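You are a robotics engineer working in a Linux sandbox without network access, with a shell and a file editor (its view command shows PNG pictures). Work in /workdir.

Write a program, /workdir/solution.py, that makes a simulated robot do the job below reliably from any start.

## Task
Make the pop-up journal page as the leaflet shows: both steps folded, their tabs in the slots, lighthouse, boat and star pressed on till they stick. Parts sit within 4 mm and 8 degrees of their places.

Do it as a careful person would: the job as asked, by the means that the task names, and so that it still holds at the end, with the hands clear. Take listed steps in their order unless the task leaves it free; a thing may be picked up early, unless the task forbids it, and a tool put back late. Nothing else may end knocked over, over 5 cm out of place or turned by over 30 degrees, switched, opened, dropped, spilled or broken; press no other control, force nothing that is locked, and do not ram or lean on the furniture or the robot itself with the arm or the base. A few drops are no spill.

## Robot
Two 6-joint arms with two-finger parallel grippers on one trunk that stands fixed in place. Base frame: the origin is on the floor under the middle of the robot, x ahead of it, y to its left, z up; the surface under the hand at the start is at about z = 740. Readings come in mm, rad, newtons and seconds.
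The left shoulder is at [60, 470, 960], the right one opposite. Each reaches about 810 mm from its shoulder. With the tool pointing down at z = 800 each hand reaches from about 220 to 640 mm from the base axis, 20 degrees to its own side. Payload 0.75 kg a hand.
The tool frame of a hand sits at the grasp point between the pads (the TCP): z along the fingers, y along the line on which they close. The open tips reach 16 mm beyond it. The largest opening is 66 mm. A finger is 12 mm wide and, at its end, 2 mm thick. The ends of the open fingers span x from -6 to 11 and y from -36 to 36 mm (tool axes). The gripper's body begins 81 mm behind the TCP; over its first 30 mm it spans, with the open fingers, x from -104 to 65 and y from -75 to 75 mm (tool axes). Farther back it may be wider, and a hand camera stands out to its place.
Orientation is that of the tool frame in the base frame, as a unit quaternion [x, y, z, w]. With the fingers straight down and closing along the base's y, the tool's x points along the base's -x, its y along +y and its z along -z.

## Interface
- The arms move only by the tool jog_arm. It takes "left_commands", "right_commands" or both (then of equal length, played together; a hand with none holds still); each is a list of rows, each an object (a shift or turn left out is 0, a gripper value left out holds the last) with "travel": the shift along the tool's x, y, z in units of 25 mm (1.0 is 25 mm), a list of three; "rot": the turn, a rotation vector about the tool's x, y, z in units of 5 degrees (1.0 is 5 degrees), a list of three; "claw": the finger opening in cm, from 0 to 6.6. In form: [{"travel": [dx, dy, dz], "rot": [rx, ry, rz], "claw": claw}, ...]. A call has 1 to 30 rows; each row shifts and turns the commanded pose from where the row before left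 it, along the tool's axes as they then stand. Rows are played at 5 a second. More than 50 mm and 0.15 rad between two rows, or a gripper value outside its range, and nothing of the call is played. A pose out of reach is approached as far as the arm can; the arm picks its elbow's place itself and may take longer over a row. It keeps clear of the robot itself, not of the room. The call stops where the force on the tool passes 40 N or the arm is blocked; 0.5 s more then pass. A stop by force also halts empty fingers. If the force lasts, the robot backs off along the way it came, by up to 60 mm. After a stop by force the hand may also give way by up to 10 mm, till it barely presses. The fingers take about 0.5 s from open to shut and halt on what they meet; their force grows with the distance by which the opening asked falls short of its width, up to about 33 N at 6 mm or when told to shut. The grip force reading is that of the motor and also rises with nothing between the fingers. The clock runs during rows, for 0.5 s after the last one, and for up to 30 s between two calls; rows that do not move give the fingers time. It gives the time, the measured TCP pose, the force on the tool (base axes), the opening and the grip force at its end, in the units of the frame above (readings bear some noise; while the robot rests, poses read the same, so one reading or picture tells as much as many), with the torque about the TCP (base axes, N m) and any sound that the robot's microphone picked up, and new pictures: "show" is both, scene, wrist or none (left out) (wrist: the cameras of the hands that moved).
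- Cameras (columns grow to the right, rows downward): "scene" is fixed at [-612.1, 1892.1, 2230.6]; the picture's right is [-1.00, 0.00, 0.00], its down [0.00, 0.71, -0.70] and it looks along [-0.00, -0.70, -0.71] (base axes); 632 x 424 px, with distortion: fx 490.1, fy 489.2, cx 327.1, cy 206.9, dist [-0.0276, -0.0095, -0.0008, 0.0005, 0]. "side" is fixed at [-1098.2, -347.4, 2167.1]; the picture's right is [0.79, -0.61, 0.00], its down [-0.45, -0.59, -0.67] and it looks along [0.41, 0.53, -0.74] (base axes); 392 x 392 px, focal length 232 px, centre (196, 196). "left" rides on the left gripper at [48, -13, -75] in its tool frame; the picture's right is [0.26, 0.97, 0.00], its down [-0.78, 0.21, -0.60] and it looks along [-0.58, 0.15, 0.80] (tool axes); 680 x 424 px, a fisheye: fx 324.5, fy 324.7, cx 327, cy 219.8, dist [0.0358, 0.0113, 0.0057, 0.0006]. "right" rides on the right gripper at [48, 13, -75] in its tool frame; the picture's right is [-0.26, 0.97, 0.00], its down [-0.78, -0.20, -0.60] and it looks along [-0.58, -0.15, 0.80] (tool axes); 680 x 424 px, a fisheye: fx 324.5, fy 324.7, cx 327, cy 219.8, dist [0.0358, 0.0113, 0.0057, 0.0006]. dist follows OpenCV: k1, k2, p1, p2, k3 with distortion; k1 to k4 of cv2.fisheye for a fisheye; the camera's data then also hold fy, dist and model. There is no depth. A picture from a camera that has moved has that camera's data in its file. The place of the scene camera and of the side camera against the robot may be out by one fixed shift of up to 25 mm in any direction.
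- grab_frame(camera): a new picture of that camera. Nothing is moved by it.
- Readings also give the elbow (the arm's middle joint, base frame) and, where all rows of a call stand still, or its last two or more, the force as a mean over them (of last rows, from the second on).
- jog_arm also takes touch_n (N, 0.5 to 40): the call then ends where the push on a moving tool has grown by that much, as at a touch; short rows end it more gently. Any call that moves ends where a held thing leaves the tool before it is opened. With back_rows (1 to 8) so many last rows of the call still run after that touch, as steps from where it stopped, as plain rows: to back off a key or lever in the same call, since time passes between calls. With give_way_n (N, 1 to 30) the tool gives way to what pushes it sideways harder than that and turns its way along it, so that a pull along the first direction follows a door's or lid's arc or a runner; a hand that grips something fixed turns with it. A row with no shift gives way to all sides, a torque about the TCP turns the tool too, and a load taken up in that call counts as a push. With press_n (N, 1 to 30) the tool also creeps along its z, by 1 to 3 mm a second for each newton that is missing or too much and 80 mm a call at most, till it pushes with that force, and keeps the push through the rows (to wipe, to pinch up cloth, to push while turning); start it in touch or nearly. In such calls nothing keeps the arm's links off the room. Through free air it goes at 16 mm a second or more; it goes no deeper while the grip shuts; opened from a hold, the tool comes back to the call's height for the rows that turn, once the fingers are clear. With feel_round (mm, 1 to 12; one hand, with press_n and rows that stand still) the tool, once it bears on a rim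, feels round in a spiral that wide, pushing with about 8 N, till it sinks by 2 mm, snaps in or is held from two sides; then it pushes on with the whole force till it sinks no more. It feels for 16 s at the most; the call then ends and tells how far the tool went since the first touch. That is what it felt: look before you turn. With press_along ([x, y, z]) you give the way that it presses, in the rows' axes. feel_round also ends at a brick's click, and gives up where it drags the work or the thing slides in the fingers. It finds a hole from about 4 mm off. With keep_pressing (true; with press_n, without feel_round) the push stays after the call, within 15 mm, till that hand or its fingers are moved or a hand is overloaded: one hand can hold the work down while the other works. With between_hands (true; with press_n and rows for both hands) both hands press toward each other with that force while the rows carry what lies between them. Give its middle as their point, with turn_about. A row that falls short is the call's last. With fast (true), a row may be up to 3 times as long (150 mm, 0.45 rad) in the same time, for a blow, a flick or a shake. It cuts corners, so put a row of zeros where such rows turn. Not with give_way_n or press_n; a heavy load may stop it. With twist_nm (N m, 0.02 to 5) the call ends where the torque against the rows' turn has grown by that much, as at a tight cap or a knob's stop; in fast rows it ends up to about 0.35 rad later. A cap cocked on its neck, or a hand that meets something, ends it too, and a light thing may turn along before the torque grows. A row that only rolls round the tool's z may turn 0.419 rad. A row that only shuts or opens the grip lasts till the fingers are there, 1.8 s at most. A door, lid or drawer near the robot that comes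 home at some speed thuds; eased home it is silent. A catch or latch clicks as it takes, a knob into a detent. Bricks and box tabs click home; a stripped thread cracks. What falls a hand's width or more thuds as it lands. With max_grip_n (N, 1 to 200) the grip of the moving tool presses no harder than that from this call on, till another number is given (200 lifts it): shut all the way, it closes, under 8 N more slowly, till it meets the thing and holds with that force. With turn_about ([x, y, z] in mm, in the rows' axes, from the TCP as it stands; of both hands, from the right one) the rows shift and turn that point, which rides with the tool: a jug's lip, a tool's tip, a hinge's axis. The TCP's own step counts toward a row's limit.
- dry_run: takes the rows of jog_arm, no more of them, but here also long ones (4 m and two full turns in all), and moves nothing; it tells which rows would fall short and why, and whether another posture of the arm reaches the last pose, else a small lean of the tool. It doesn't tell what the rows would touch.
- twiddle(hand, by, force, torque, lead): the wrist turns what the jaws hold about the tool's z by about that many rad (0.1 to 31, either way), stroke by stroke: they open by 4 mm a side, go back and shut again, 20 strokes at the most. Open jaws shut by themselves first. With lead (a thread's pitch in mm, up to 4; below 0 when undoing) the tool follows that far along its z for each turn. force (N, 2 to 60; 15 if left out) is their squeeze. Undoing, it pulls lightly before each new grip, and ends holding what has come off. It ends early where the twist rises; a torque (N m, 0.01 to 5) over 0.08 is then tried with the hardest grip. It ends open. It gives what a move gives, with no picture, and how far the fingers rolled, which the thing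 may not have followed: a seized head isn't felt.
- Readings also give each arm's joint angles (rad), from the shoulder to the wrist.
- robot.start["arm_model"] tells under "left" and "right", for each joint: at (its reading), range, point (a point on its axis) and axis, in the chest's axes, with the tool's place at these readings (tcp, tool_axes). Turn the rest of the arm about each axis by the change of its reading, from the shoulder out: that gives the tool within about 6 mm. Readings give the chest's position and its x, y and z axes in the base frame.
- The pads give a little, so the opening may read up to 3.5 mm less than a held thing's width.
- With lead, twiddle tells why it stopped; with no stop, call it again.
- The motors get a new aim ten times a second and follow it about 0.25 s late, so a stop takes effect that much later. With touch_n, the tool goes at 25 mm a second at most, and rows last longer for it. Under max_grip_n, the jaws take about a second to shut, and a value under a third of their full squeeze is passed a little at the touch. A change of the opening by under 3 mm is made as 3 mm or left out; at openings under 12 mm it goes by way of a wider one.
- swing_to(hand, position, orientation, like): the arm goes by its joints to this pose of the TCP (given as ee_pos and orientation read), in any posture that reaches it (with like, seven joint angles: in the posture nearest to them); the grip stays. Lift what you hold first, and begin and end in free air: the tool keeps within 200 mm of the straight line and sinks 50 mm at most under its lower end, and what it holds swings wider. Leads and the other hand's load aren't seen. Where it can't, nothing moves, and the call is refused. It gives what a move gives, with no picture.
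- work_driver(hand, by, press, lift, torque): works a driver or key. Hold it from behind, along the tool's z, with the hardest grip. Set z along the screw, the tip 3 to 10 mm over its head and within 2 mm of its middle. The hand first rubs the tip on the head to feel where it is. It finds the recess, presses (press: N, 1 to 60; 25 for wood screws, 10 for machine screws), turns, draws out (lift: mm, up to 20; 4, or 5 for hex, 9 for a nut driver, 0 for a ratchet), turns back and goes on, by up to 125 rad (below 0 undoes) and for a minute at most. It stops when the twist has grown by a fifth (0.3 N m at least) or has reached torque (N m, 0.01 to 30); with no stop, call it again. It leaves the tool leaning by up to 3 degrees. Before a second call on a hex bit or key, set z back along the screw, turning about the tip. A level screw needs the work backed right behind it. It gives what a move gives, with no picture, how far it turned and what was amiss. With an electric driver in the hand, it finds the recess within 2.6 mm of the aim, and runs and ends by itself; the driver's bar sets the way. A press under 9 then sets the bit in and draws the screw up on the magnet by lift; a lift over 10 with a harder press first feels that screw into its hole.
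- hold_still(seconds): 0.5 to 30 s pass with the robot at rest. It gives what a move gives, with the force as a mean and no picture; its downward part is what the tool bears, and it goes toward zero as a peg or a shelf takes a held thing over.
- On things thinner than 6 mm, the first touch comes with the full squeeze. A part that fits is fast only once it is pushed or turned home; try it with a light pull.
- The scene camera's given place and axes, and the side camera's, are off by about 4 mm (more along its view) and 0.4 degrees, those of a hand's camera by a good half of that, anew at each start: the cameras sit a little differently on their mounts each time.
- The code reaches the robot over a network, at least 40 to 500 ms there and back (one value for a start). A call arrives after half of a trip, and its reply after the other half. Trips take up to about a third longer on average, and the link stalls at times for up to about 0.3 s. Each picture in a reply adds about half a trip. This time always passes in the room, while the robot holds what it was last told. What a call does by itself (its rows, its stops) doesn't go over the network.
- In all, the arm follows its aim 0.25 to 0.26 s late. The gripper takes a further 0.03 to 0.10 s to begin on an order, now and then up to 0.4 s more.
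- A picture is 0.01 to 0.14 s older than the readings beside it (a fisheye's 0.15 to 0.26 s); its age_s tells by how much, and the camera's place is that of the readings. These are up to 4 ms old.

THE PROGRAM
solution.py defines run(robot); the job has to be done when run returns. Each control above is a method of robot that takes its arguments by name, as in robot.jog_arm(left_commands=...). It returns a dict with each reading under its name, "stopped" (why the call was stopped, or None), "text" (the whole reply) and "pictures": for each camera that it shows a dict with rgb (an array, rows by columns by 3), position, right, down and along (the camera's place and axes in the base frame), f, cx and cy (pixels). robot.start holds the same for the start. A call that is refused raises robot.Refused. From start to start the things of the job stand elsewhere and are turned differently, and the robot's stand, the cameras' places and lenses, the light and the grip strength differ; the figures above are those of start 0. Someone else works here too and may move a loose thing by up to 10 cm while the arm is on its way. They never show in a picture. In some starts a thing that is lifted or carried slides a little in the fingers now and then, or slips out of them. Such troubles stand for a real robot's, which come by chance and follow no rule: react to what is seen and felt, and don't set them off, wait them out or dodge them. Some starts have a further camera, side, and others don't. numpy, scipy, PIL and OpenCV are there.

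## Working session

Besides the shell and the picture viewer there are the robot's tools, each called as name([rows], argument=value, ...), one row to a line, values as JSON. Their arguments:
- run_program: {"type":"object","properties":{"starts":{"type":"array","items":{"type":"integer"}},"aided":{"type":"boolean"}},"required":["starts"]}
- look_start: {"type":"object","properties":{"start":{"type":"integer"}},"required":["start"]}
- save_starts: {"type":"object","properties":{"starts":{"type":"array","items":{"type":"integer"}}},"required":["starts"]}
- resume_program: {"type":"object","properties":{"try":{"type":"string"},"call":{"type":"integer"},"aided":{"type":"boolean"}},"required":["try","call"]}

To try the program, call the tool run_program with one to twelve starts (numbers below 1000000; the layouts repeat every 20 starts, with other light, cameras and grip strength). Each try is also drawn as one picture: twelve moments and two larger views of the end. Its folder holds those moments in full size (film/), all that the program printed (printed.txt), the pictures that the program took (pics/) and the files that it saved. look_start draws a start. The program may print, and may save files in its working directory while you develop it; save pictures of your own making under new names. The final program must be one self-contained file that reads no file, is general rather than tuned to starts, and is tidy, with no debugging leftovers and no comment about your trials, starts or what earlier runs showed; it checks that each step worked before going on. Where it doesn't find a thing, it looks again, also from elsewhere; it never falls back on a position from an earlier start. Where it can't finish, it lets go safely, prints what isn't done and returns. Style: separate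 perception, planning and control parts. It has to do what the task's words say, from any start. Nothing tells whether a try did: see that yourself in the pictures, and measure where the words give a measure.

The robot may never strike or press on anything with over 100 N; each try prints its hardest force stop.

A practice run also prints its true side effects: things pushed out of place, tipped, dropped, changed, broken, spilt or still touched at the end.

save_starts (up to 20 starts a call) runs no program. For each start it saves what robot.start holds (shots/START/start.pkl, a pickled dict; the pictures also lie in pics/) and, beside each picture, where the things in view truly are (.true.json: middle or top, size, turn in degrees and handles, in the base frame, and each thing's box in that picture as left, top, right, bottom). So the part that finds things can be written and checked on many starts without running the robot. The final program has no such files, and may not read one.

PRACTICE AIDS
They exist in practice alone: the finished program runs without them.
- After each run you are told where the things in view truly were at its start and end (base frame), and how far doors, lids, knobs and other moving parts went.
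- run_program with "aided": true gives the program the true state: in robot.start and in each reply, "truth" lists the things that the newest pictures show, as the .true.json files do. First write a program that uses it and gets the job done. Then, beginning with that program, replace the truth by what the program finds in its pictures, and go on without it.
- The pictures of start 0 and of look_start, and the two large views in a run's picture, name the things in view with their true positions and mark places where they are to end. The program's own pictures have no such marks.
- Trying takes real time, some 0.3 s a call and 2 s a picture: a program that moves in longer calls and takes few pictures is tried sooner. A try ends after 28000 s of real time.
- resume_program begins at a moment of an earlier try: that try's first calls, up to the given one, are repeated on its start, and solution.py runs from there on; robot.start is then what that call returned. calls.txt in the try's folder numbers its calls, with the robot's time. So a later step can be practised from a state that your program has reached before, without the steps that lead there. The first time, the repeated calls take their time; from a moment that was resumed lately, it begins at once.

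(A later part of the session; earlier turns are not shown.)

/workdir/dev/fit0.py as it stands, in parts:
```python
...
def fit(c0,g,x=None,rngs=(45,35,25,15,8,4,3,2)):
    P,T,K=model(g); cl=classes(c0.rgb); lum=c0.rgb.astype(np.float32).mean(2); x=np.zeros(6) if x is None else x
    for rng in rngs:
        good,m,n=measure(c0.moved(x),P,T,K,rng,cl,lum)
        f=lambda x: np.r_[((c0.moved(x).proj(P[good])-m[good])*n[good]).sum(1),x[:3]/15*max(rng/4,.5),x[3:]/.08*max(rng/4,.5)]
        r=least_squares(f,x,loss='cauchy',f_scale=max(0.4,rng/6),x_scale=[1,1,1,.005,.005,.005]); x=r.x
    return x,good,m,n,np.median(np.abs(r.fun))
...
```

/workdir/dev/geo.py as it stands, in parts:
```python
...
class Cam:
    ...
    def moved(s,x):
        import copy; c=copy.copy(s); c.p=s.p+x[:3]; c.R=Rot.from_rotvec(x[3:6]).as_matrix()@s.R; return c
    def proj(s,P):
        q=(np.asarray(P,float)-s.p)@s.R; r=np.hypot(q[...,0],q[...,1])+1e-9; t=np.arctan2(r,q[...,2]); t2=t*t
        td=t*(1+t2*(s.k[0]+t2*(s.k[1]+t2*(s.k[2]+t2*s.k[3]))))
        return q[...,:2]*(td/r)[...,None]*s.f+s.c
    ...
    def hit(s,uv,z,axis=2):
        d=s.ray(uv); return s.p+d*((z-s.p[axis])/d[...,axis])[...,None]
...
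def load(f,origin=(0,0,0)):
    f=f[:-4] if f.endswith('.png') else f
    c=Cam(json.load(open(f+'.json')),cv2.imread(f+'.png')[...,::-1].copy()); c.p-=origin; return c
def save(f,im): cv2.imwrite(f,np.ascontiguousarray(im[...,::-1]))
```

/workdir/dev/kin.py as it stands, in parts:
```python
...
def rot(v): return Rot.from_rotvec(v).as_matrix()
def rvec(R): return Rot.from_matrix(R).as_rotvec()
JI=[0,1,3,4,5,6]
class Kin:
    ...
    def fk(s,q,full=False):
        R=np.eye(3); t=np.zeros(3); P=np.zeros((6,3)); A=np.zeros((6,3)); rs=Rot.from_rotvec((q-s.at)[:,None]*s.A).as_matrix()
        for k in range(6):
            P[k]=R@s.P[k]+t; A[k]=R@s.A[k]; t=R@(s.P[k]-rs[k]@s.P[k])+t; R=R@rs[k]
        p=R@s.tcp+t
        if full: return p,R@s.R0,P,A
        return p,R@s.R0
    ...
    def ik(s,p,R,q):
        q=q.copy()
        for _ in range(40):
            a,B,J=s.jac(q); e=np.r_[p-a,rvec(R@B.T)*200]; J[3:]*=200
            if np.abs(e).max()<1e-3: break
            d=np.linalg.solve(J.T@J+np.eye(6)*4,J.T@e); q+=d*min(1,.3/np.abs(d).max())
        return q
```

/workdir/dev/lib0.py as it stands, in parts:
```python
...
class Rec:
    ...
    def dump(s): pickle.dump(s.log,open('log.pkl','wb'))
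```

View /workdir/pics/a.png

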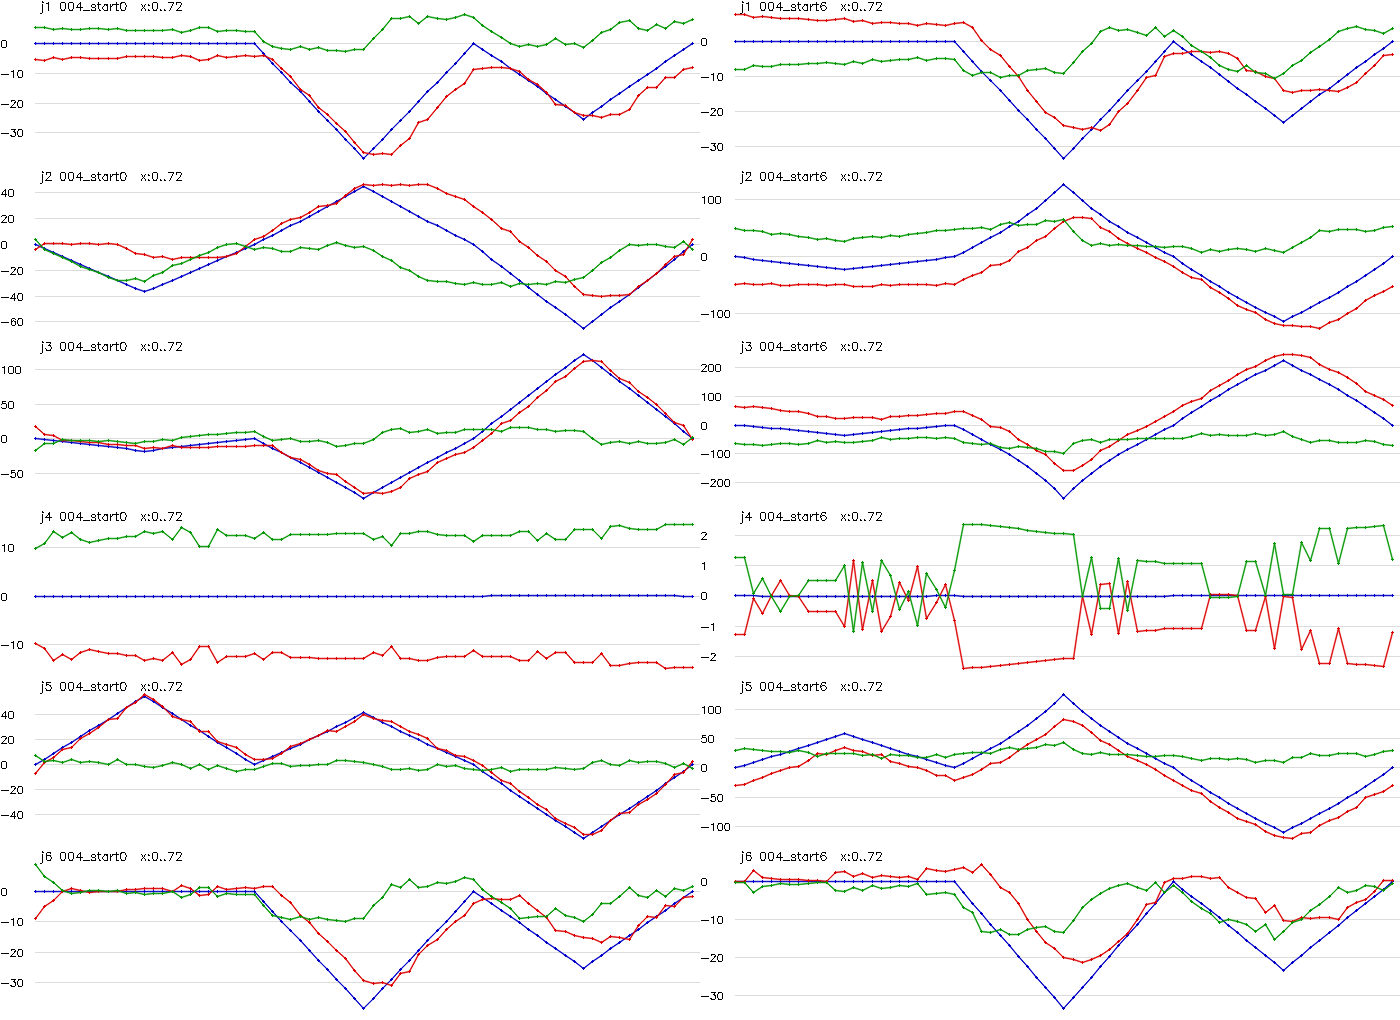

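```bash
cd /workdir/dev; sed -i 's/^G=dict.*/G=dict(wt=68.05,wl=72.05,et=210.1,el=196.1,twt=24.3,twl=26.3,tet=213.1,tel=199.1,zs=-0.15,sxt=32,sxl=18,slt=28,sll=28,sw=3.7,zm=-2.5)/' fit0.py
cat > a3.py <<'EOF'
from fit0 import *
from kin import *
import sys
out={}
for run in sys.argv[1:]:
    log=pickle.load(open(f'../runs/{run}/log.pkl','rb')); st=log[0][2]
    O=np.array([t['centre'] for t in st['truth'] if t['name']=='pop-up page'][0])+[0,0,.8]
    last=st
    for n,kw,r,_ in log[1:]:
        if n=='jog_arm': last=r
        if n=='grab_frame':
            side=kw['camera']; c=Cam(r['pictures'][side]); c.p-=O
            x,good,m,nn,e=fit(c,G); t=c.moved(x)
            out.setdefault((run,side),[]).append(dict(q=np.array(last[side+'_joint angles'])[JI],p=np.array(last[side+'_ee_pos']),quat=last[side+'_orientation'],cp=c.p+O,cR=c.R,tp=t.p+O,tR=t.R,n=good.sum(),e=e,F=last[side+'_contact_force'],T=last[side+'_torque'],K=Kin(st,side),w=last[side+'_grip_width']))
pickle.dump(out,open('a3.pkl','wb'))
for k,v in out.items(): print(k,[(int(d['n']),round(float(d['e']),2)) for d in v])
EOF
python3 a3.py 004_start0 004_start6
cat > a4.py <<'EOF'
from kin import *
import pickle
from scipy.optimize import least_squares
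np.set_printoptions(precision=1, suppress=True, linewidth=200)
out=pickle.load(open('a3.pkl','rb'))
def grav(K,q):
    p,R,P,A=K.fk(q,True); M=[((P[1]+P[2])/2,.9),(P[2]*.45+P[3]*.55,.35),(P[3]*.4+P[4]*.6,.41),(P[5],.2),(p-R[:,2]*125-R[:,0]*10,.6)]
    first=[0,0,1,2,3,4]
    return np.array([sum(np.cross(c-P[j],[0,0,-9.81e-3*m])@A[j] for c,m in M[first[j]:]) for j in range(6)])
for k,v in out.items():
    v=[d for d in v if d['n']>90 and d['e']<.2]; K=v[0]['K']
    he=[(Rot.from_quat(d['quat']).as_matrix().T@(d['cp']-d['p']),Rot.from_quat(d['quat']).as_matrix().T@d['cR']) for d in v]
    t=np.mean([h[0] for h in he],0); Rc=Rot.from_matrix([h[1] for h in he]).mean().as_matrix()
    print(k,'handeye',t,np.std([h[0] for h in he],0),len(v))
    for d in v:
        R=d['cR']@Rc.T; d['q2']=K.ik(d['cp']-R@t,R,d['q']); d['g']=grav(K,d['q2'])
    def res(x,mode):
        o=[]
        for d in v:
            q=d['q2']+x[:6]*1e-3
            if mode>=1: q=q+x[12:18]*1e-3*d['g']
            if mode>=2: q=q+x[18:24]*1e-3*np.tanh(d['g']/.03)
            p,R=K.fk(q); cp=p+R@(t+x[6:9]); cR=R@rot(x[9:12]*1e-3)@Rc
            dr=rvec(d['tR']@cR.T); o.append(np.r_[d['tp']-cp+np.cross(dr,R@(np.array([0,0,16])-t)),dr*100])
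        return np.array(o)
    for mode in (0,1,2):
        r=least_squares(lambda x:np.r_[res(x,mode).ravel(),x[:6]/100,x[6:9]/10,x[9:12]/20,x[12:]/60],np.zeros(24),loss='soft_l1',f_scale=.5)
        print(mode,'rms',res(r.x,mode).std(0).round(2).tolist(),'off',r.x[:6],'he',r.x[6:12],'sag',r.x[12:18],'bl',r.x[18:])
EOF
python3 a4.py | sed 's/  */ /g'
```

```text
('004_start0', 'right') [(260, 0.09), (212, 0.09), (167, 0.1), (144, 0.09), (252, 0.1), (269, 0.08), (212, 0.09), (217, 0.08), (244, 0.09), (234, 0.09), (223, 0.12), (210, 0.11), (274, 0.09), (308, 0.12), (214, 0.08), (275, 0.11), (261, 0.11), (279, 0.1), (288, 0.13), (244, 0.08), (240, 0.08), (207, 0.1), (238, 0.09), (239, 0.08), (242, 0.09)]
('004_start0', 'left') [(257, 0.09), (214, 0.09), (165, 0.07), (128, 0.06), (262, 0.1), (298, 0.1), (310, 0.1), (251, 0.09), (206, 0.1), (243, 0.11), (233, 0.1), (198, 0.11), (300, 0.11), (217, 0.11), (221, 0.1), (181, 0.1), (281, 0.08), (249, 0.1), (267, 0.1), (245, 0.11), (234, 0.1), (221, 0.1), (224, 0.1), (221, 0.1), (230, 0.1)]
('004_start6', 'right') [(256, 0.12), (239, 0.11), (198, 0.11), (158, 0.11), (244, 0.12), (196, 0.08), (231, 0.12), (256, 0.09), (206, 0.08), (221, 0.13), (340, 0.11), (270, 0.1), (214, 0.09), (325, 0.11), (185, 0.11), (210, 0.12), (283, 0.1), (230, 0.12), (242, 0.11), (209, 0.11), (195, 0.12), (185, 0.13), (172, 0.13), (213, 0.12), (209, 0.15)]
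('004_start6', 'left') [(255, 0.1), (216, 0.09), (165, 0.09), (162, 0.07), (256, 0.09), (199, 0.12), (236, 0.12), (263, 0.11), (285, 0.09), (267, 0.11), (219, 0.09), (325, 0.09), (236, 0.09), (215, 0.09), (262, 0.11), (192, 0.09), (210, 0.1), (206, 0.08), (208, 0.12), (229, 0.11), (226, 0.09), (202, 0.09), (212, 0.11), (217, 0.13), (224, 0.11)]
('004_start0', 'right') handeye [ 47.6 13.1 -75. ] [0.3 0.3 0.3] 25
0 rms [0.43, 0.45, 0.28, 0.18, 0.2, 0.18] off [-21.8 -6.2 9.7 45.8 8.5 71.4] he [-0.5 -1.3 0.3 -4.4 1.9 1.8] sag [0. 0. 0. 0. 0. 0.] bl [0. 0. 0. 0. 0. 0.]
1 rms [0.42, 0.45, 0.23, 0.17, 0.19, 0.18] off [-21.9 -13.3 13.6 45.8 9.5 71.2] he [-0.6 -1.2 1.1 -4.2 1.8 1.8] sag [ 0. 0.6 -1. 6.8 5.3 3.2] bl [0. 0. 0. 0. 0. 0.]
2 rms [0.42, 0.45, 0.23, 0.16, 0.19, 0.18] off [-22. -10.2 10.9 45.6 10. 71.3] he [-0.6 -1.2 1.3 -4.4 1.6 1.8] sag [ 0. 0.7 -1.4 6.4 4.4 0.1] bl [-0. -3.6 3.9 0.3 0.3 2.1]
('004_start0', 'left') handeye [ 47.8 -12.3 -76.1] [0.2 0.3 0.3] 25
0 rms [0.41, 0.31, 0.33, 0.17, 0.19, 0.22] off [ 0.7 -0.3 2.3 -3.5 -3.1 24.1] he [-1.1 -0.7 1.3 -0.4 2.3 -0.7] sag [0. 0. 0. 0. 0. 0.] bl [0. 0. 0. 0. 0. 0.]
1 rms [0.41, 0.28, 0.33, 0.15, 0.18, 0.24] off [ 0.9 -1.2 -2.6 -3.5 -2. 24.1] he [-1.3 -0.7 1.8 -0.5 1.8 -0.7] sag [ 0. -0. 1.4 8. 4.4 4.5] bl [0. 0. 0. 0. 0. 0.]
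2 rms [0.35, 0.28, 0.32, 0.15, 0.16, 0.25] off [ 0.8 -2.1 -1.5 -4.1 0. 23.5] he [-1.4 -0.8 2.4 -0.1 0. -0.6] sag [ 0. 0.1 1. 5.2 3.1 -0. ] bl [-0. -0.8 -0.5 2.5 1.2 4.1]
('004_start6', 'right') handeye [ 47.5 13.1 -75.2] [0.4 0.4 0.6] 25
0 rms [0.99, 1.68, 0.85, 0.26, 0.32, 0.44] off [ 18. 21.8 -28.9 -81.6 36.6 -50.5] he [-0.1 0.2 0.3 1.8 0. -1.2] sag [0. 0. 0. 0. 0. 0.] bl [0. 0. 0. 0. 0. 0.]
1 rms [1.04, 1.61, 0.75, 0.21, 0.25, 0.45] off [ 17.1 42.3 -15.4 -80.4 39.6 -51.8] he [ 0.3 0.3 -1.3 1.4 -2.5 -1.3] sag [ 0. -1.7 -5.3 -3.1 -0.9 6.7] bl [0. 0. 0. 0. 0. 0.]
2 rms [1.06, 1.58, 0.75, 0.23, 0.23, 0.44] off [ 17.2 31. -10.5 -80.5 41.2 -51. ] he [ 0.4 0.3 -0.9 1.3 -2.5 -1.3] sag [ 0. -1.6 -5.8 5. 2.9 0.3] bl [ 0. 10. -3.7 -0.6 -0.8 6. ]
('004_start6', 'left') handeye [ 47.9 -12.3 -76.2] [0.7 0.3 0.8] 25
0 rms [0.84, 1.33, 1.45, 0.39, 0.2, 0.14] off [ -3.4 13.9 -20.7 -16.5 41.7 -20.4] he [ 0.8 0.3 -1.6 0.7 2.4 0.6] sag [0. 0. 0. 0. 0. 0.] bl [0. 0. 0. 0. 0. 0.]
1 rms [0.82, 1.33, 1.48, 0.41, 0.19, 0.15] off [ -3.3 20.1 -22.6 -16.6 42. -20.3] he [ 0.8 0.4 -1.6 0.9 2.3 0.6] sag [ 0. -0.6 0.2 0.8 4.3 2.3] bl [0. 0. 0. 0. 0. 0.]
2 rms [0.81, 1.29, 1.48, 0.43, 0.2, 0.15] off [ -3.2 15.7 -17. -15.8 44.2 -20.5] he [ 0.8 0.6 -1.8 0.1 2.1 0.6] sag [ 0. -0.6 -0.1 0.8 16.9 0. ] bl [-0. 5.5 -5.9 -0.2 -4.6 1.6]
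```

```bash
cd /workdir/dev; cat > a5.py <<'EOF'
exec(open('a4.py').read().split('for k,v in out.items()')[0])
for k,v in out.items():
    K=v[0]['K']
    he=[(Rot.from_quat(d['quat']).as_matrix().T@(d['cp']-d['p']),Rot.from_quat(d['quat']).as_matrix().T@d['cR']) for d in v]
    t=np.mean([h[0] for h in he],0); Rc=Rot.from_matrix([h[1] for h in he]).mean().as_matrix()
    qp=None; sg=np.zeros(6)
    for d in v:
        R=d['cR']@Rc.T; d['q2']=K.ik(d['cp']-R@t,R,d['q']); d['g']=grav(K,d['q2'])
        if qp is not None: sg=np.where(np.abs(d['q2']-qp)>.004,np.sign(d['q2']-qp),sg)
        d['sg']=sg; qp=d['q2']
    qm=np.mean([d['q2'] for d in v],0)
    def res(x,mode):
        o=[]
        for d in v:
            q=d['q2']+x[:6]*1e-3+x[12:18]*1e-3*d['g']
            if 'dir' in mode: q=q+x[18:24]*1e-3*d['sg']
            if 'gain' in mode: q=q+x[24:30]*1e-3*(d['q2']-qm)
            if 'quad' in mode: q=q+x[36:42]*1e-3*(d['q2']-qm)**2
            p,R=K.fk(q); 
            if 'base' in mode: B=rot(x[33:36]*1e-3); p=B@(p-[350,0,750])+[350,0,750]+x[30:33]; R=B@R
            cp=p+R@(t+x[6:9]); cR=R@rot(x[9:12]*1e-3)@Rc
            dr=rvec(d['tR']@cR.T); o.append(np.r_[d['tp']-cp+np.cross(dr,R@(np.array([0,0,16])-t)),dr*100])
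        return np.array(o)
    print(k)
    for mode in ('dir','gain','base','dir gain quad','dir gain base'):
        r=least_squares(lambda x:np.r_[res(x,mode).ravel(),x[:6]/100,x[6:9]/10,x[9:12]/20,x[12:]/60],np.zeros(42),loss='soft_l1',f_scale=.5)
        print('  ',mode,'rms',res(r.x,mode).std(0).round(2).tolist(),*[n+str(r.x[a:a+6]) for n,a in (('dir',18),('gain',24),('base',30)) if n in mode])
EOF
python3 a5.py | sed 's/  */ /g'
```

```text
('004_start0', 'right')
 dir rms [0.41, 0.41, 0.23, 0.17, 0.19, 0.15] dir[-0.1 -0. -0.5 -0.3 -1.2 -1.3]
 gain rms [0.44, 0.41, 0.21, 0.16, 0.19, 0.17] gain[-2.9 -5.3 -2.7 6.1 0.2 -1.6]
 base rms [0.33, 0.21, 0.21, 0.1, 0.14, 0.18] base[ 5.3 -3.3 1. 0.3 -0.4 -0.7]
 dir gain quad rms [0.41, 0.35, 0.17, 0.15, 0.18, 0.15] dir[ 0.1 -0.1 -0.7 -0.9 -1.7 -0.8] gain[-5.2 1.8 -2.6 3.7 2.6 -0.1]
 dir gain base rms [0.27, 0.17, 0.18, 0.09, 0.13, 0.15] dir[ 0.2 -0. -0.4 -1.1 -0.4 -1. ] gain[-2.1 -6.2 -3.6 2.8 -1.9 -0. ] base[ 5.5 -3. 1.3 2. -0.9 -0.6]
('004_start0', 'left')
 dir rms [0.35, 0.27, 0.29, 0.16, 0.14, 0.19] dir[-0.2 -0.2 -0.3 -1.8 0. -1.5]
 gain rms [0.4, 0.25, 0.33, 0.14, 0.18, 0.21] gain[-2.7 1.8 -3.5 0.7 -0.7 -1.9]
 base rms [0.4, 0.26, 0.33, 0.14, 0.17, 0.22] base[ 0.3 -0.2 3.2 -3.7 0.1 -0.7]
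 dir gain quad rms [0.26, 0.24, 0.28, 0.16, 0.11, 0.18] dir[ 0. -0.3 -0.4 -1.9 0.1 -0.8] gain[-4. 0.4 -3.9 9.4 -1.1 -2. ]
 dir gain base rms [0.29, 0.23, 0.29, 0.16, 0.12, 0.18] dir[ 0. -0.3 -0.4 -2.2 0.1 -1.2] gain[-2.9 0. -5.8 7.7 -2.5 -1.2] base[ 0.8 -0.4 0.6 -2.2 -0.4 -1. ]
('004_start6', 'right')
 dir rms [0.81, 1.52, 0.68, 0.23, 0.21, 0.44] dir[-1.2 1.4 2.5 -2. 1.1 -0.4]
 gain rms [0.95, 1.65, 0.62, 0.23, 0.27, 0.46] gain[ -9.6 -10.5 10. 2. 3. -0.4]
 base rms [0.72, 2.0, 0.58, 0.15, 0.11, 0.44] base[ 2. 3.2 0.2 -2.4 0.2 5.9]
 dir gain quad rms [0.88, 1.22, 0.51, 0.26, 0.25, 0.47] dir[-0.9 -0.4 0. -2.8 0.6 -0.6] gain[-14.5 -27.3 17.2 7.3 14.1 -1.3]
 dir gain base rms [0.58, 1.78, 0.49, 0.19, 0.14, 0.39] dir[-0.5 -0.1 0.5 -2.7 0.9 0. ] gain[ -5. -13.1 1.4 6.7 8.2 -0.5] base[ 2.5 5.2 6.6 7.9 -3.8 5.3]
('004_start6', 'left')
 dir rms [0.7, 1.35, 1.49, 0.4, 0.18, 0.17] dir[-0.7 0.4 0.6 0.3 0.7 -0.7]
 gain rms [0.74, 1.16, 1.47, 0.36, 0.18, 0.22] gain[-9.2 21.7 12.6 -1.7 13.5 -1.4]
 base rms [0.71, 1.35, 1.45, 0.4, 0.25, 0.18] base[ 5.8 1.1 -1.9 -0.7 -2.6 -4.6]
 dir gain quad rms [0.65, 1.19, 1.36, 0.35, 0.16, 0.19] dir[-0.4 0.5 0.7 0.7 0. -0.5] gain[ -8.6 -16. 4.4 6.5 12.5 0.3]
 dir gain base rms [0.55, 1.3, 1.41, 0.37, 0.19, 0.18] dir[-0.2 0.2 0.4 0.6 -0.3 -0.3] gain[-7.1 16.1 7.6 -1.9 15.5 -0.7] base[ 4.3 2.7 -3.7 7.1 2.7 -4. ]
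```

```bash
cd /workdir/dev; sed -i "s/for mode in ('dir','gain','base','dir gain quad','dir gain base'):/for mode in ('dir gain base',):/; s/loss='soft_l1',f_scale=.5/loss='cauchy',f_scale=.3/" a5.py; cat >> a5.py <<'EOF'
        E=res(r.x,mode); print('   ',np.linalg.norm(E[:,:3],axis=1)); 
        for i in np.where(np.linalg.norm(E[:,:3],axis=1)>1.5)[0]: print('    ',i,E[i],v[i]['q'],v[i]['n'], v[i]['cp']-v[i]['p']-Rot.from_quat(v[i]['quat']).as_matrix()@t)
EOF
python3 a5.py | sed 's/  */ /g'
```

```text
('004_start0', 'right')
 dir gain base rms [0.29, 0.18, 0.19, 0.09, 0.13, 0.15] dir[ 0.1 -0. -0.4 -0.9 -0.5 -0.7] gain[-2.1 -6.5 -4.1 2.7 -1.4 -0.3] base[ 5.5 -2.7 2. 2.6 -1.3 -0.6]
 [0.3 0.2 0.3 0.2 0.2 0.4 0.3 0.5 0.1 0.2 0.3 0.2 0.5 0.4 0.4 1.2 0.3 0.5 0.2 0.3 0.2 0.2 0.3 0.4 0.2]
('004_start0', 'left')
 dir gain base rms [0.35, 0.21, 0.3, 0.16, 0.13, 0.18] dir[ 0. -0. -0.1 -2.3 0. -1. ] gain[-3.5 1.4 -4.1 5.6 -2.4 -0.7] base[ 0.9 -0.2 0.9 -2.4 -1.3 -1.2]
 [0.1 0.1 0.2 0.1 0.1 0.8 0.4 0.4 0.3 0.7 0.5 0.3 0.4 0.5 0.3 0.4 1.6 0.7 0.5 0.2 0.1 0.2 0.3 0.1 0.2]
 16 [-1.1 -0.2 -1.1 -0.2 0.1 0.6] [ 0.8 0.6 1.5 0.2 1. -0.4] 281 [ 1. -0.1 1. ]
('004_start6', 'right')
 dir gain base rms [0.62, 2.03, 0.5, 0.15, 0.1, 0.44] dir[-0.1 -0.4 -0.1 -1.3 0.4 -0.2] gain[ -4.7 -10.8 2.4 3.7 4.8 -0.3] base[ 3.1 4.1 2. 1.3 -2.2 5.4]
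 [0.2 0. 0.1 0.2 0.5 0.1 0.6 0.3 0.6 7.8 0.3 0.1 0.6 0.2 0.2 7.6 0.1 2.7 0.2 0.3 0.5 0.2 0.1 0.3 0.6]
 9 [ 1.3 -7.7 0.1 0.5 -0.1 -1.6] [0.9 1.2 0.3 0. 1.8 0.8] 221 [-0. -0.2 -0. ]
 15 [ 2.7 -7.2 0.1 0.2 0.2 -1.5] [ 1. 1.2 0.4 -0.2 1.6 -0.4] 210 [-0.1 0.6 1.2]
 17 [-0.7 -1.3 -2.3 -0.5 0.1 -0.2] [ 0.9 1. 0.6 0. 1.4 -0.8] 230 [1. 1.6 2.7]
('004_start6', 'left')
 dir gain base rms [0.81, 1.58, 1.41, 0.41, 0.2, 0.08] dir[-0.1 -0.1 0. 0.3 -0.1 -0.1] gain[-4. 5.2 -0.3 -0.7 0.6 -0.5] base[ 4.4 0.7 -1.9 4.5 1.9 -3.2]
 [0.1 0.1 0.1 0.1 0.3 0.2 0.4 0.1 2. 0.2 0.1 0.3 6.8 0.1 0.4 0.5 2.3 2.8 8. 0.2 0.2 0.1 0.3 0.2 0.2]
 8 [-0.9 1.8 -0. 0. 0. 0. ] [ 1.1 1.2 0.3 0.1 1.8 -0.2] 285 [-0.1 -0.1 -0.1]
 12 [-2.1 4.3 -4.9 1.4 0.6 0.1] [ 1.1 1.2 0.3 -0.1 1.6 0.3] 236 [ 0.7 -0.9 3.7]
 16 [-1.2 2. -0.3 -0.1 -0.1 0. ] [ 1. 1.2 0.2 -0.1 1.4 0.7] 210 [-0. -0.2 -0.1]
 17 [-1.7 2.3 -0. -0. -0.3 0.2] [ 0.9 1.2 0.3 0.4 1.5 -0.3] 206 [ 0.6 0.4 -0.2]
 18 [ 2.6 -5.7 5. -1.5 -0.6 -0.1] [ 1.1 0.8 1.3 0.2 0.9 -0.3] 208 [-1. 2.2 -1.7]
```

```bash
cd /workdir/dev; cat > f1.py <<'EOF'
from geo import *
log=pickle.load(open('../runs/004_start0/log.pkl','rb')); last=None; ims=[]
for n,kw,r,_ in log[1:]:
    if n=='jog_arm': last=r
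    if n=='grab_frame': ims.append((kw['camera'],last[kw['camera']+'_grip_width'],r['pictures'][kw['camera']]['rgb']))
sel=[ims[i] for i in (0,2,3,25,27,28)]
print([(s[0],s[1]) for s in sel])
out=[cv2.resize((255*(s[2][90:290,180:500]/255.)**.6).astype(np.uint8),None,fx=2,fy=2,interpolation=cv2.INTER_CUBIC) for s in sel]
save('../pics/a.png',np.vstack([np.hstack(out[:3]),np.hstack(out[3:])]))
EOF
python3 f1.py
```

```text
[('right', 66.0), ('right', 20.0), ('right', 0.0), ('left', 66.0), ('left', 20.0), ('left', 0.0)]
```

View /workdir/pics/a.png

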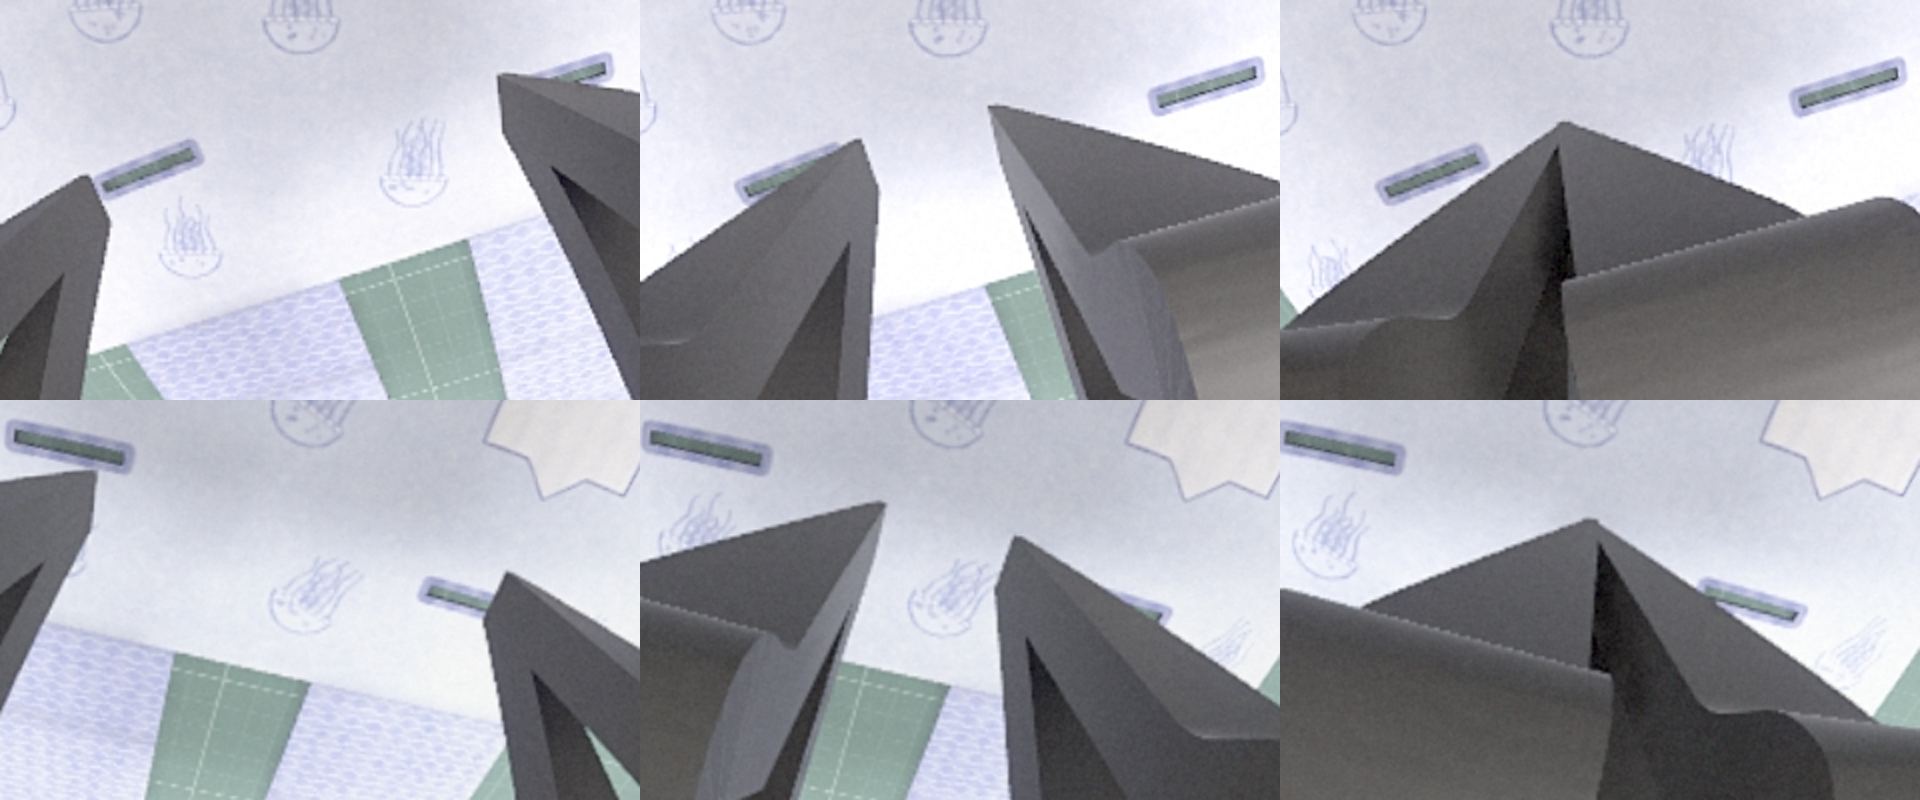

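```bash
cd /workdir/dev; cat > f2.py <<'EOF'
from geo import *
from scipy.ndimage import map_coordinates, gaussian_filter1d
data=[]
def nominal(side,pic,st):
    c=Cam(pic); p=np.array(st[side+'_ee_pos']); R=Rot.from_quat(st[side+'_orientation']).as_matrix()
    c.p=R.T@(c.p-p); c.R=R.T@c.R; return c
for i in range(20):
    s=pickle.load(open(f'../shots/{i}/start.pkl','rb'))
    for side in ('left','right'):
        c=nominal(side,s['pictures'][side],s); data.append([side,c,[(66.,c.rgb)]])
for side in ('left','right'):
    P=np.array([d[1].p for d in data if d[0]==side]); r=Rot.from_matrix([d[1].R for d in data if d[0]==side]); print(side,P.mean(0),P.std(0),r.mean().as_matrix().T.round(4).tolist(),(r*r.mean().inv()).as_rotvec().std(0)*1e3)
print('f',[(d[1].f[0],*d[1].c) for d in data[:8]])
for run in ('004_start0','004_start6'):
    log=pickle.load(open(f'../runs/{run}/log.pkl','rb')); st=log[0][2]
    for side in ('left','right'):
        ims=[]
        for n,kw,r,_ in log[1:]:
            if n=='jog_arm': last=r
            if n=='grab_frame' and kw['camera']==side: ims.append((last[side+'_grip_width'],r['pictures'][side]['rgb']))
        data.append([side,nominal(side,st['pictures'][side],st),ims[:3]])
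# g: xa,xb,t, outer edge slopes (dx,dy per dz), inner back edge slopes
def pts(g,w):
    P=[];T=[]
    for sg in (1,-1):
        A=np.array([g[0],w/2+g[2],16]); B=np.array([g[1],w/2,16]); A0=np.array([g[0],w/2,16])
        d1=np.array([g[3],g[4],-1]); d2=np.array([g[5],g[6],-1]); m=np.array([1,sg,1])
        for s in np.linspace(2,20,10): P.append((A+d1*s)*m); T.append(d1*m*sg)
        for s in np.linspace(3,40,14): P.append((B+d2*s)*m); T.append(-d2*m*sg)
        for s in np.linspace(.2,.8,6): P.append((A0+(B-A0)*s)*m); T.append((A0-B)*m*sg)
    return np.array(P),np.array(T)
def meas(c,rgb,P,T,rng):
    lum=np.sqrt(rgb.astype(np.float32).mean(2)); uv=c.proj(P); t=c.proj(P+T*.01)-uv; t/=np.linalg.norm(t,axis=1)[:,None]; n=np.c_[-t[:,1],t[:,0]]*SG
    s=np.arange(-rng,rng+.01,.25); q=uv[:,None]+s[None,:,None]*n[:,None]; pr=map_coordinates(lum,[q[...,1],q[...,0]],order=1); gr=gaussian_filter1d(pr,3,axis=1,order=1)
    gr=gr*(np.roll(pr,10,axis=1)<8.5); j=gr.argmax(1); return gr.max(1)>.12,uv+s[j][:,None]*n,n
g=np.array([6,-6,1,.4,.5,0,.1]); X=np.zeros((len(data),6)); SG=-1
c=data[0][1]; P,T=pts(g,66); uv=c.proj(P); t=c.proj(P+T*.01)-uv; print(uv[0],t[0])
for rng in (14,10,6,4,3):
    M=[[meas(d[1].moved(x),im,*pts(g,w),rng) for w,im in d[2]] for d,x in zip(data,X)]
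    def f(v):
        o=[]; PP={}
        for d,x,m in zip(data,v[7:].reshape(-1,6),M):
            c=d[1].moved(x)
            for (w,_),(ok,q,n) in zip(d[2],m):
                if w not in PP: PP[w]=pts(v[:7],w)[0]
                o.append(((c.proj(PP[w])-q)*n).sum(1)*ok)
            o.append(x/[5,5,5,.015,.015,.015])
        return np.concatenate(o)
    r=least_squares(f,np.r_[g,X.ravel()],loss='soft_l1',f_scale=.5,x_scale='jac',max_nfev=8); g=r.x[:7]; X=r.x[7:].reshape(-1,6); print(g,np.median(np.abs(r.fun)),np.mean([m[0][0].mean() for m in M]))
print('mean',X[:40:2].mean(0),X[1:40:2].mean(0),'std',X[:40].std(0)*[1,1,1,1e3,1e3,1e3]); print(X[40:]*[1,1,1,1e3,1e3,1e3])
out=[]
for k in (40,41):
  for w,im in data[k][2][::2]:
    im=cv2.resize(im,None,fx=3,fy=3,interpolation=cv2.INTER_CUBIC)
    for u in data[k][1].moved(X[k]).proj(pts(g,w)[0]): cv2.circle(im,(int(u[0]*3+1),int(u[1]*3+1)),2,(255,0,0),-1)
    out.append(im[300:800,560:1480])
save('../pics/a.png',np.vstack([np.hstack(out[:2]),np.hstack(out[2:])]))
EOF
time python3 f2.py | sed 's/np.float64//g'
```

```text
left [ 47.85 -12.38 -76.05] [0.15 0.19 0.21] [[0.2557, 0.9668, 0.0002], [-0.7756, 0.2052, -0.597], [-0.5771, 0.1525, 0.8023]] [0.75 0.95 1.25]
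right [ 47.53  13.2  -74.9 ] [0.52 0.15 0.56] [[-0.2562, 0.9666, -0.0003], [-0.7757, -0.2058, -0.5966], [-0.5768, -0.1526, 0.8025]] [1.13 1.16 1.19]
f [((324.5), (327.0), (219.8)), ((324.5), (327.0), (219.8)), ((324.5), (327.0), (219.8)), ((324.5), (327.0), (219.8)), ((324.5), (327.0), (219.8)), ((324.5), (327.0), (219.8)), ((324.5), (327.0), (219.8)), ((324.5), (327.0), (219.8))]
[434.45 184.06] [0.03 0.01]
[ 6.18 -6.09  3.28  0.38  0.18 -0.04  0.08] 2.4416483254891976 0.9386363636363636
[ 6.35 -5.5   4.24  0.35  0.11 -0.1   0.06] 1.1296012283576045 0.9477272727272728
[ 6.41 -2.91  4.45  0.31  0.1  -0.23  0.05] 0.33075347789665516 0.9087121212121214
[ 6.4  -2.87  4.21  0.31  0.12 -0.26  0.06] 0.23546219483825695 0.9503787878787879
[ 6.58 -2.83  3.34  0.27  0.25 -0.32  0.08] 0.1268605903045911 0.9556818181818181
mean [-0.75  0.25  0.44  0.   -0.01  0.  ] [-0.78 -0.53  0.72 -0.   -0.01 -0.  ] std [1.85 1.11 4.11 4.31 6.39 3.07]
[[-1.57  0.26  1.9   3.12 -8.95  3.43]
 [-1.01 -0.85  0.83 -2.95 -7.66  4.41]
 [ 0.71  0.06 -0.94  0.31 -2.36 -5.33]
 [ 0.09 -0.39 -0.04 -2.17 -4.08  0.6 ]]
real	0m19.931s
user	0m24.988s
sys	0m0.290s
```

View /workdir/pics/a.png

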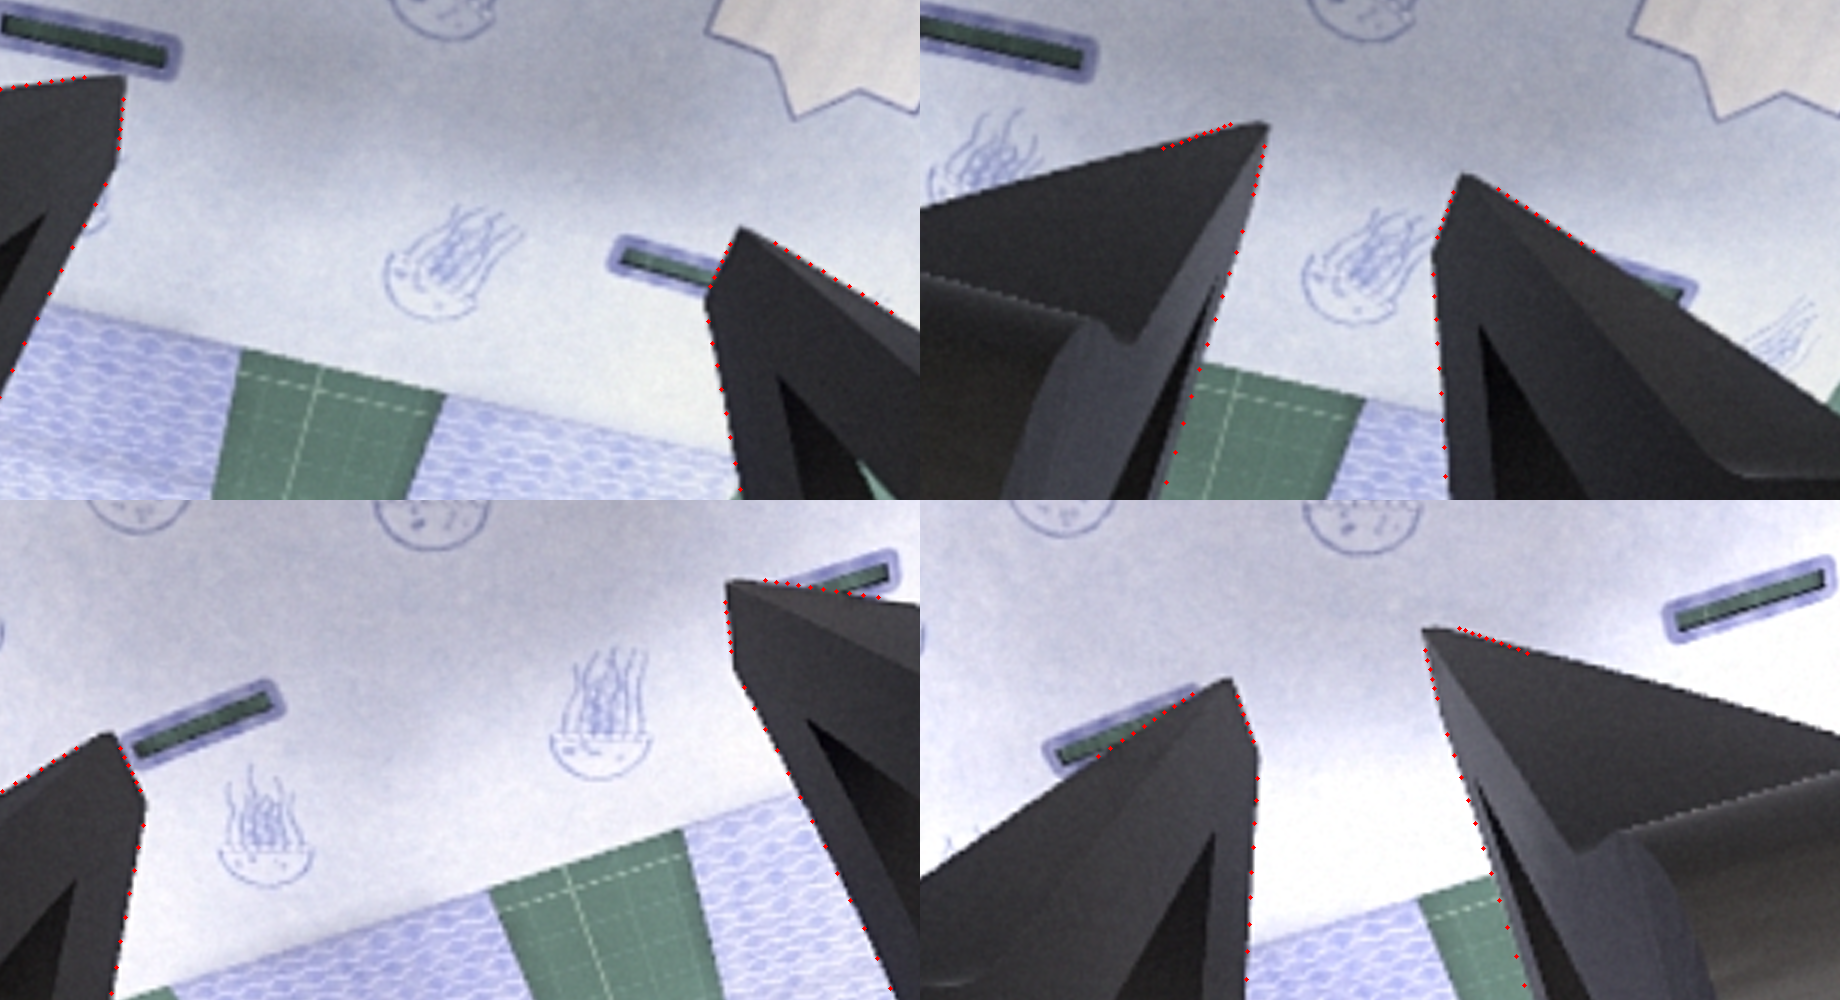

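```bash
cd /workdir/dev; python3 - <<'EOF'
s=open('f2.py').read()
a=s.index('for side in (\'left\',\'right\'):\n    P=np.array([d[1].p'); b=s.index("for run in ('004")
s=s[:a]+s[b:]
s=s.replace("A=np.array([g[0],w/2+g[2],16]); B=np.array([g[1],w/2,16]); A0=np.array([g[0],w/2,16])","A=np.array([g[0],w/2+g[2]+g[8],g[7]]); B=np.array([g[1],w/2+g[8],g[7]]); A0=np.array([g[0],w/2+g[8],g[7]])")
a=s.index('g=np.array([6,-6'); b=s.index("print('mean'")
s=s[:a]+'''g=np.array([6.2,-4,1.5,.35,.45,-.25,.08,16,0]); X=np.zeros((len(data),6)); SG=-1; NG=len(g); W=1/np.array([1.3,1.3,2,.004,.004,.004])
for rng in (12,10,8,6,4,3,3,2,2,2):
    M=[[meas(d[1].moved(x),im,*pts(g,w),rng) for w,im in d[2]] for d,x in zip(data,X)]
    for it in range(4):
        H=np.zeros((NG+X.size,)*2); b=np.zeros(len(H)); allr=[]
        for k,(d,m) in enumerate(zip(data,M)):
            def f(v):
                c=d[1].moved(v[NG:]); return np.concatenate([(((c.proj(pts(v[:NG],w)[0])-q)*n).sum(1))[ok] for (w,_),(ok,q,n) in zip(d[2],m)])
            v=np.r_[g,X[k]]; r=f(v); J=np.array([(f(v+e*1e-5)-r)/1e-5 for e in np.eye(len(v))]).T
            wt=1/(1+(r/max(.3,rng/6))**2)/.5**2; ix=np.r_[np.arange(NG),NG+6*k+np.arange(6)]; allr.append(r)
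            H[np.ix_(ix,ix)]+=J.T@(J*wt[:,None]); b[ix]+=J.T@(wt*r)
            H[ix[NG:],ix[NG:]]+=W**2; b[ix[NG:]]+=W**2*X[k]
        dx=-np.linalg.solve(H+1e-6*np.eye(len(H)),b); g=g+dx[:NG]; X=X+dx[NG:].reshape(-1,6)
print(g.round(3).tolist(),np.median(np.abs(np.concatenate(allr))),np.sqrt(np.diag(np.linalg.inv(H)))[:NG])
'''+s[b:]
open('f2.py','w').write(s)
EOF
time python3 f2.py | sed 's/np.float64//g'
```

```text
[9.02, -1.399, 2.616, 0.201, 0.416, -0.353, 0.099, 15.69, -0.397] 0.010549320010850738 [0.22 0.22 0.25 0.01 0.02 0.   0.   0.33 0.04]
mean [ 0.13  0.07  0.51 -0.    0.    0.  ] [-0.27 -0.13 -0.44  0.   -0.   -0.  ] std [2.15 1.17 2.98 1.15 1.07 1.7 ]
[[-0.81 -0.34  1.   -2.12  0.85  1.25]
 [ 0.09 -0.91 -0.08 -1.37 -0.26  1.48]
 [ 2.09  0.25 -1.61 -0.12  1.31 -1.12]
 [ 1.4  -0.23 -0.8   0.26 -0.04 -0.4 ]]
real	0m11.332s
user	0m11.492s
sys	0m0.128s
```

```bash
cd /workdir/dev; cat > c1.py <<'EOF'
from fit0 import *
np.set_printoptions(precision=2)
S={}
for i in range(20):
    s=pickle.load(open(f'../shots/{i}/start.pkl','rb'))
    O=np.array([t['centre'] for t in json.load(open(f'../shots/{i}/pics/000_scene.true.json'))['things'] if t['name'] in('pop-up project board',)][0])+[-78,0,-8.2]
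    for side in ('right','left'):
        c=Cam(s['pictures'][side]); c.p-=O
        x,good,m,n,e=fit(c,G); c=c.moved(x)
        if good.sum()<60 or e>.25: print(i,side,'nofit',good.sum(),round(e,2)); continue
        H,W=c.rgb.shape[:2]; uv=np.stack(np.meshgrid(np.arange(0,W,2),np.arange(0,H,2)),-1); P=c.hit(uv,0); X,Y=P[...,0],P[...,1]
        im=cv2.GaussianBlur(c.rgb.astype(np.float32),(0,0),1.0)[::2,::2]; L=np.log(im+4)
        fing=(uv[...,1]>330)&(uv[...,1]<400)&((abs(uv[...,0]-165)<15)|(abs(uv[...,0]-500)<12)) if side=='right' else (uv[...,1]>330)&(uv[...,1]<380)&((abs(uv[...,0]-165)<12)|(abs(uv[...,0]-485)<12))
        free=(uv[...,1]<120)|((abs(uv[...,0]-330)<85))
        R=dict(mat=free&(X>-70)&(X<230)&(abs(Y)>120)&(abs(Y)<320)&(abs(abs(Y)-220)>60),page=free&(abs(X)<66)&(abs(Y)<110),strip=free&(X>75)&(X<190)&(abs(abs(Y-3)-55)<28),fing=fing,wood=free&(X>-70)&(X<230)&(abs(Y)>340)&(abs(Y)<400))
        for k,mk in R.items():
            if mk.sum()>50: l=L[mk]; S.setdefault(k,[]).append([np.median(l[:,1]-.5*(l[:,0]+l[:,2])),np.median(l[:,2]-l[:,0]),np.exp(np.median(l[:,2]))-4])
for k,v in S.items(): print(k,len(v),'g,b-r,B  min',np.min(v,0),'med',np.median(v,0),'max',np.max(v,0))
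EOF
python3 c1.py
```

```text
mat 40 g,b-r,B  min [ 0.12  0.05 87.99] med [  0.16   0.17 116.6 ] max [  0.2   0.3 148.5]
page 31 g,b-r,B  min [ -0.05  -0.01 179.48] med [ -0.02   0.11 228.34] max [  0.02   0.23 254.49]
strip 40 g,b-r,B  min [ -0.11   0.11 170.22] med [ -0.08   0.24 230.13] max [  0.     0.38 253.61]
fing 40 g,b-r,B  min [-0.03 -0.19 14.68] med [ 0.   -0.07 50.33] max [  0.05   0.05 145.59]
wood 40 g,b-r,B  min [ -0.    -0.52 108.31] med [  0.03  -0.35 160.54] max [  0.09  -0.14 221.33]
```

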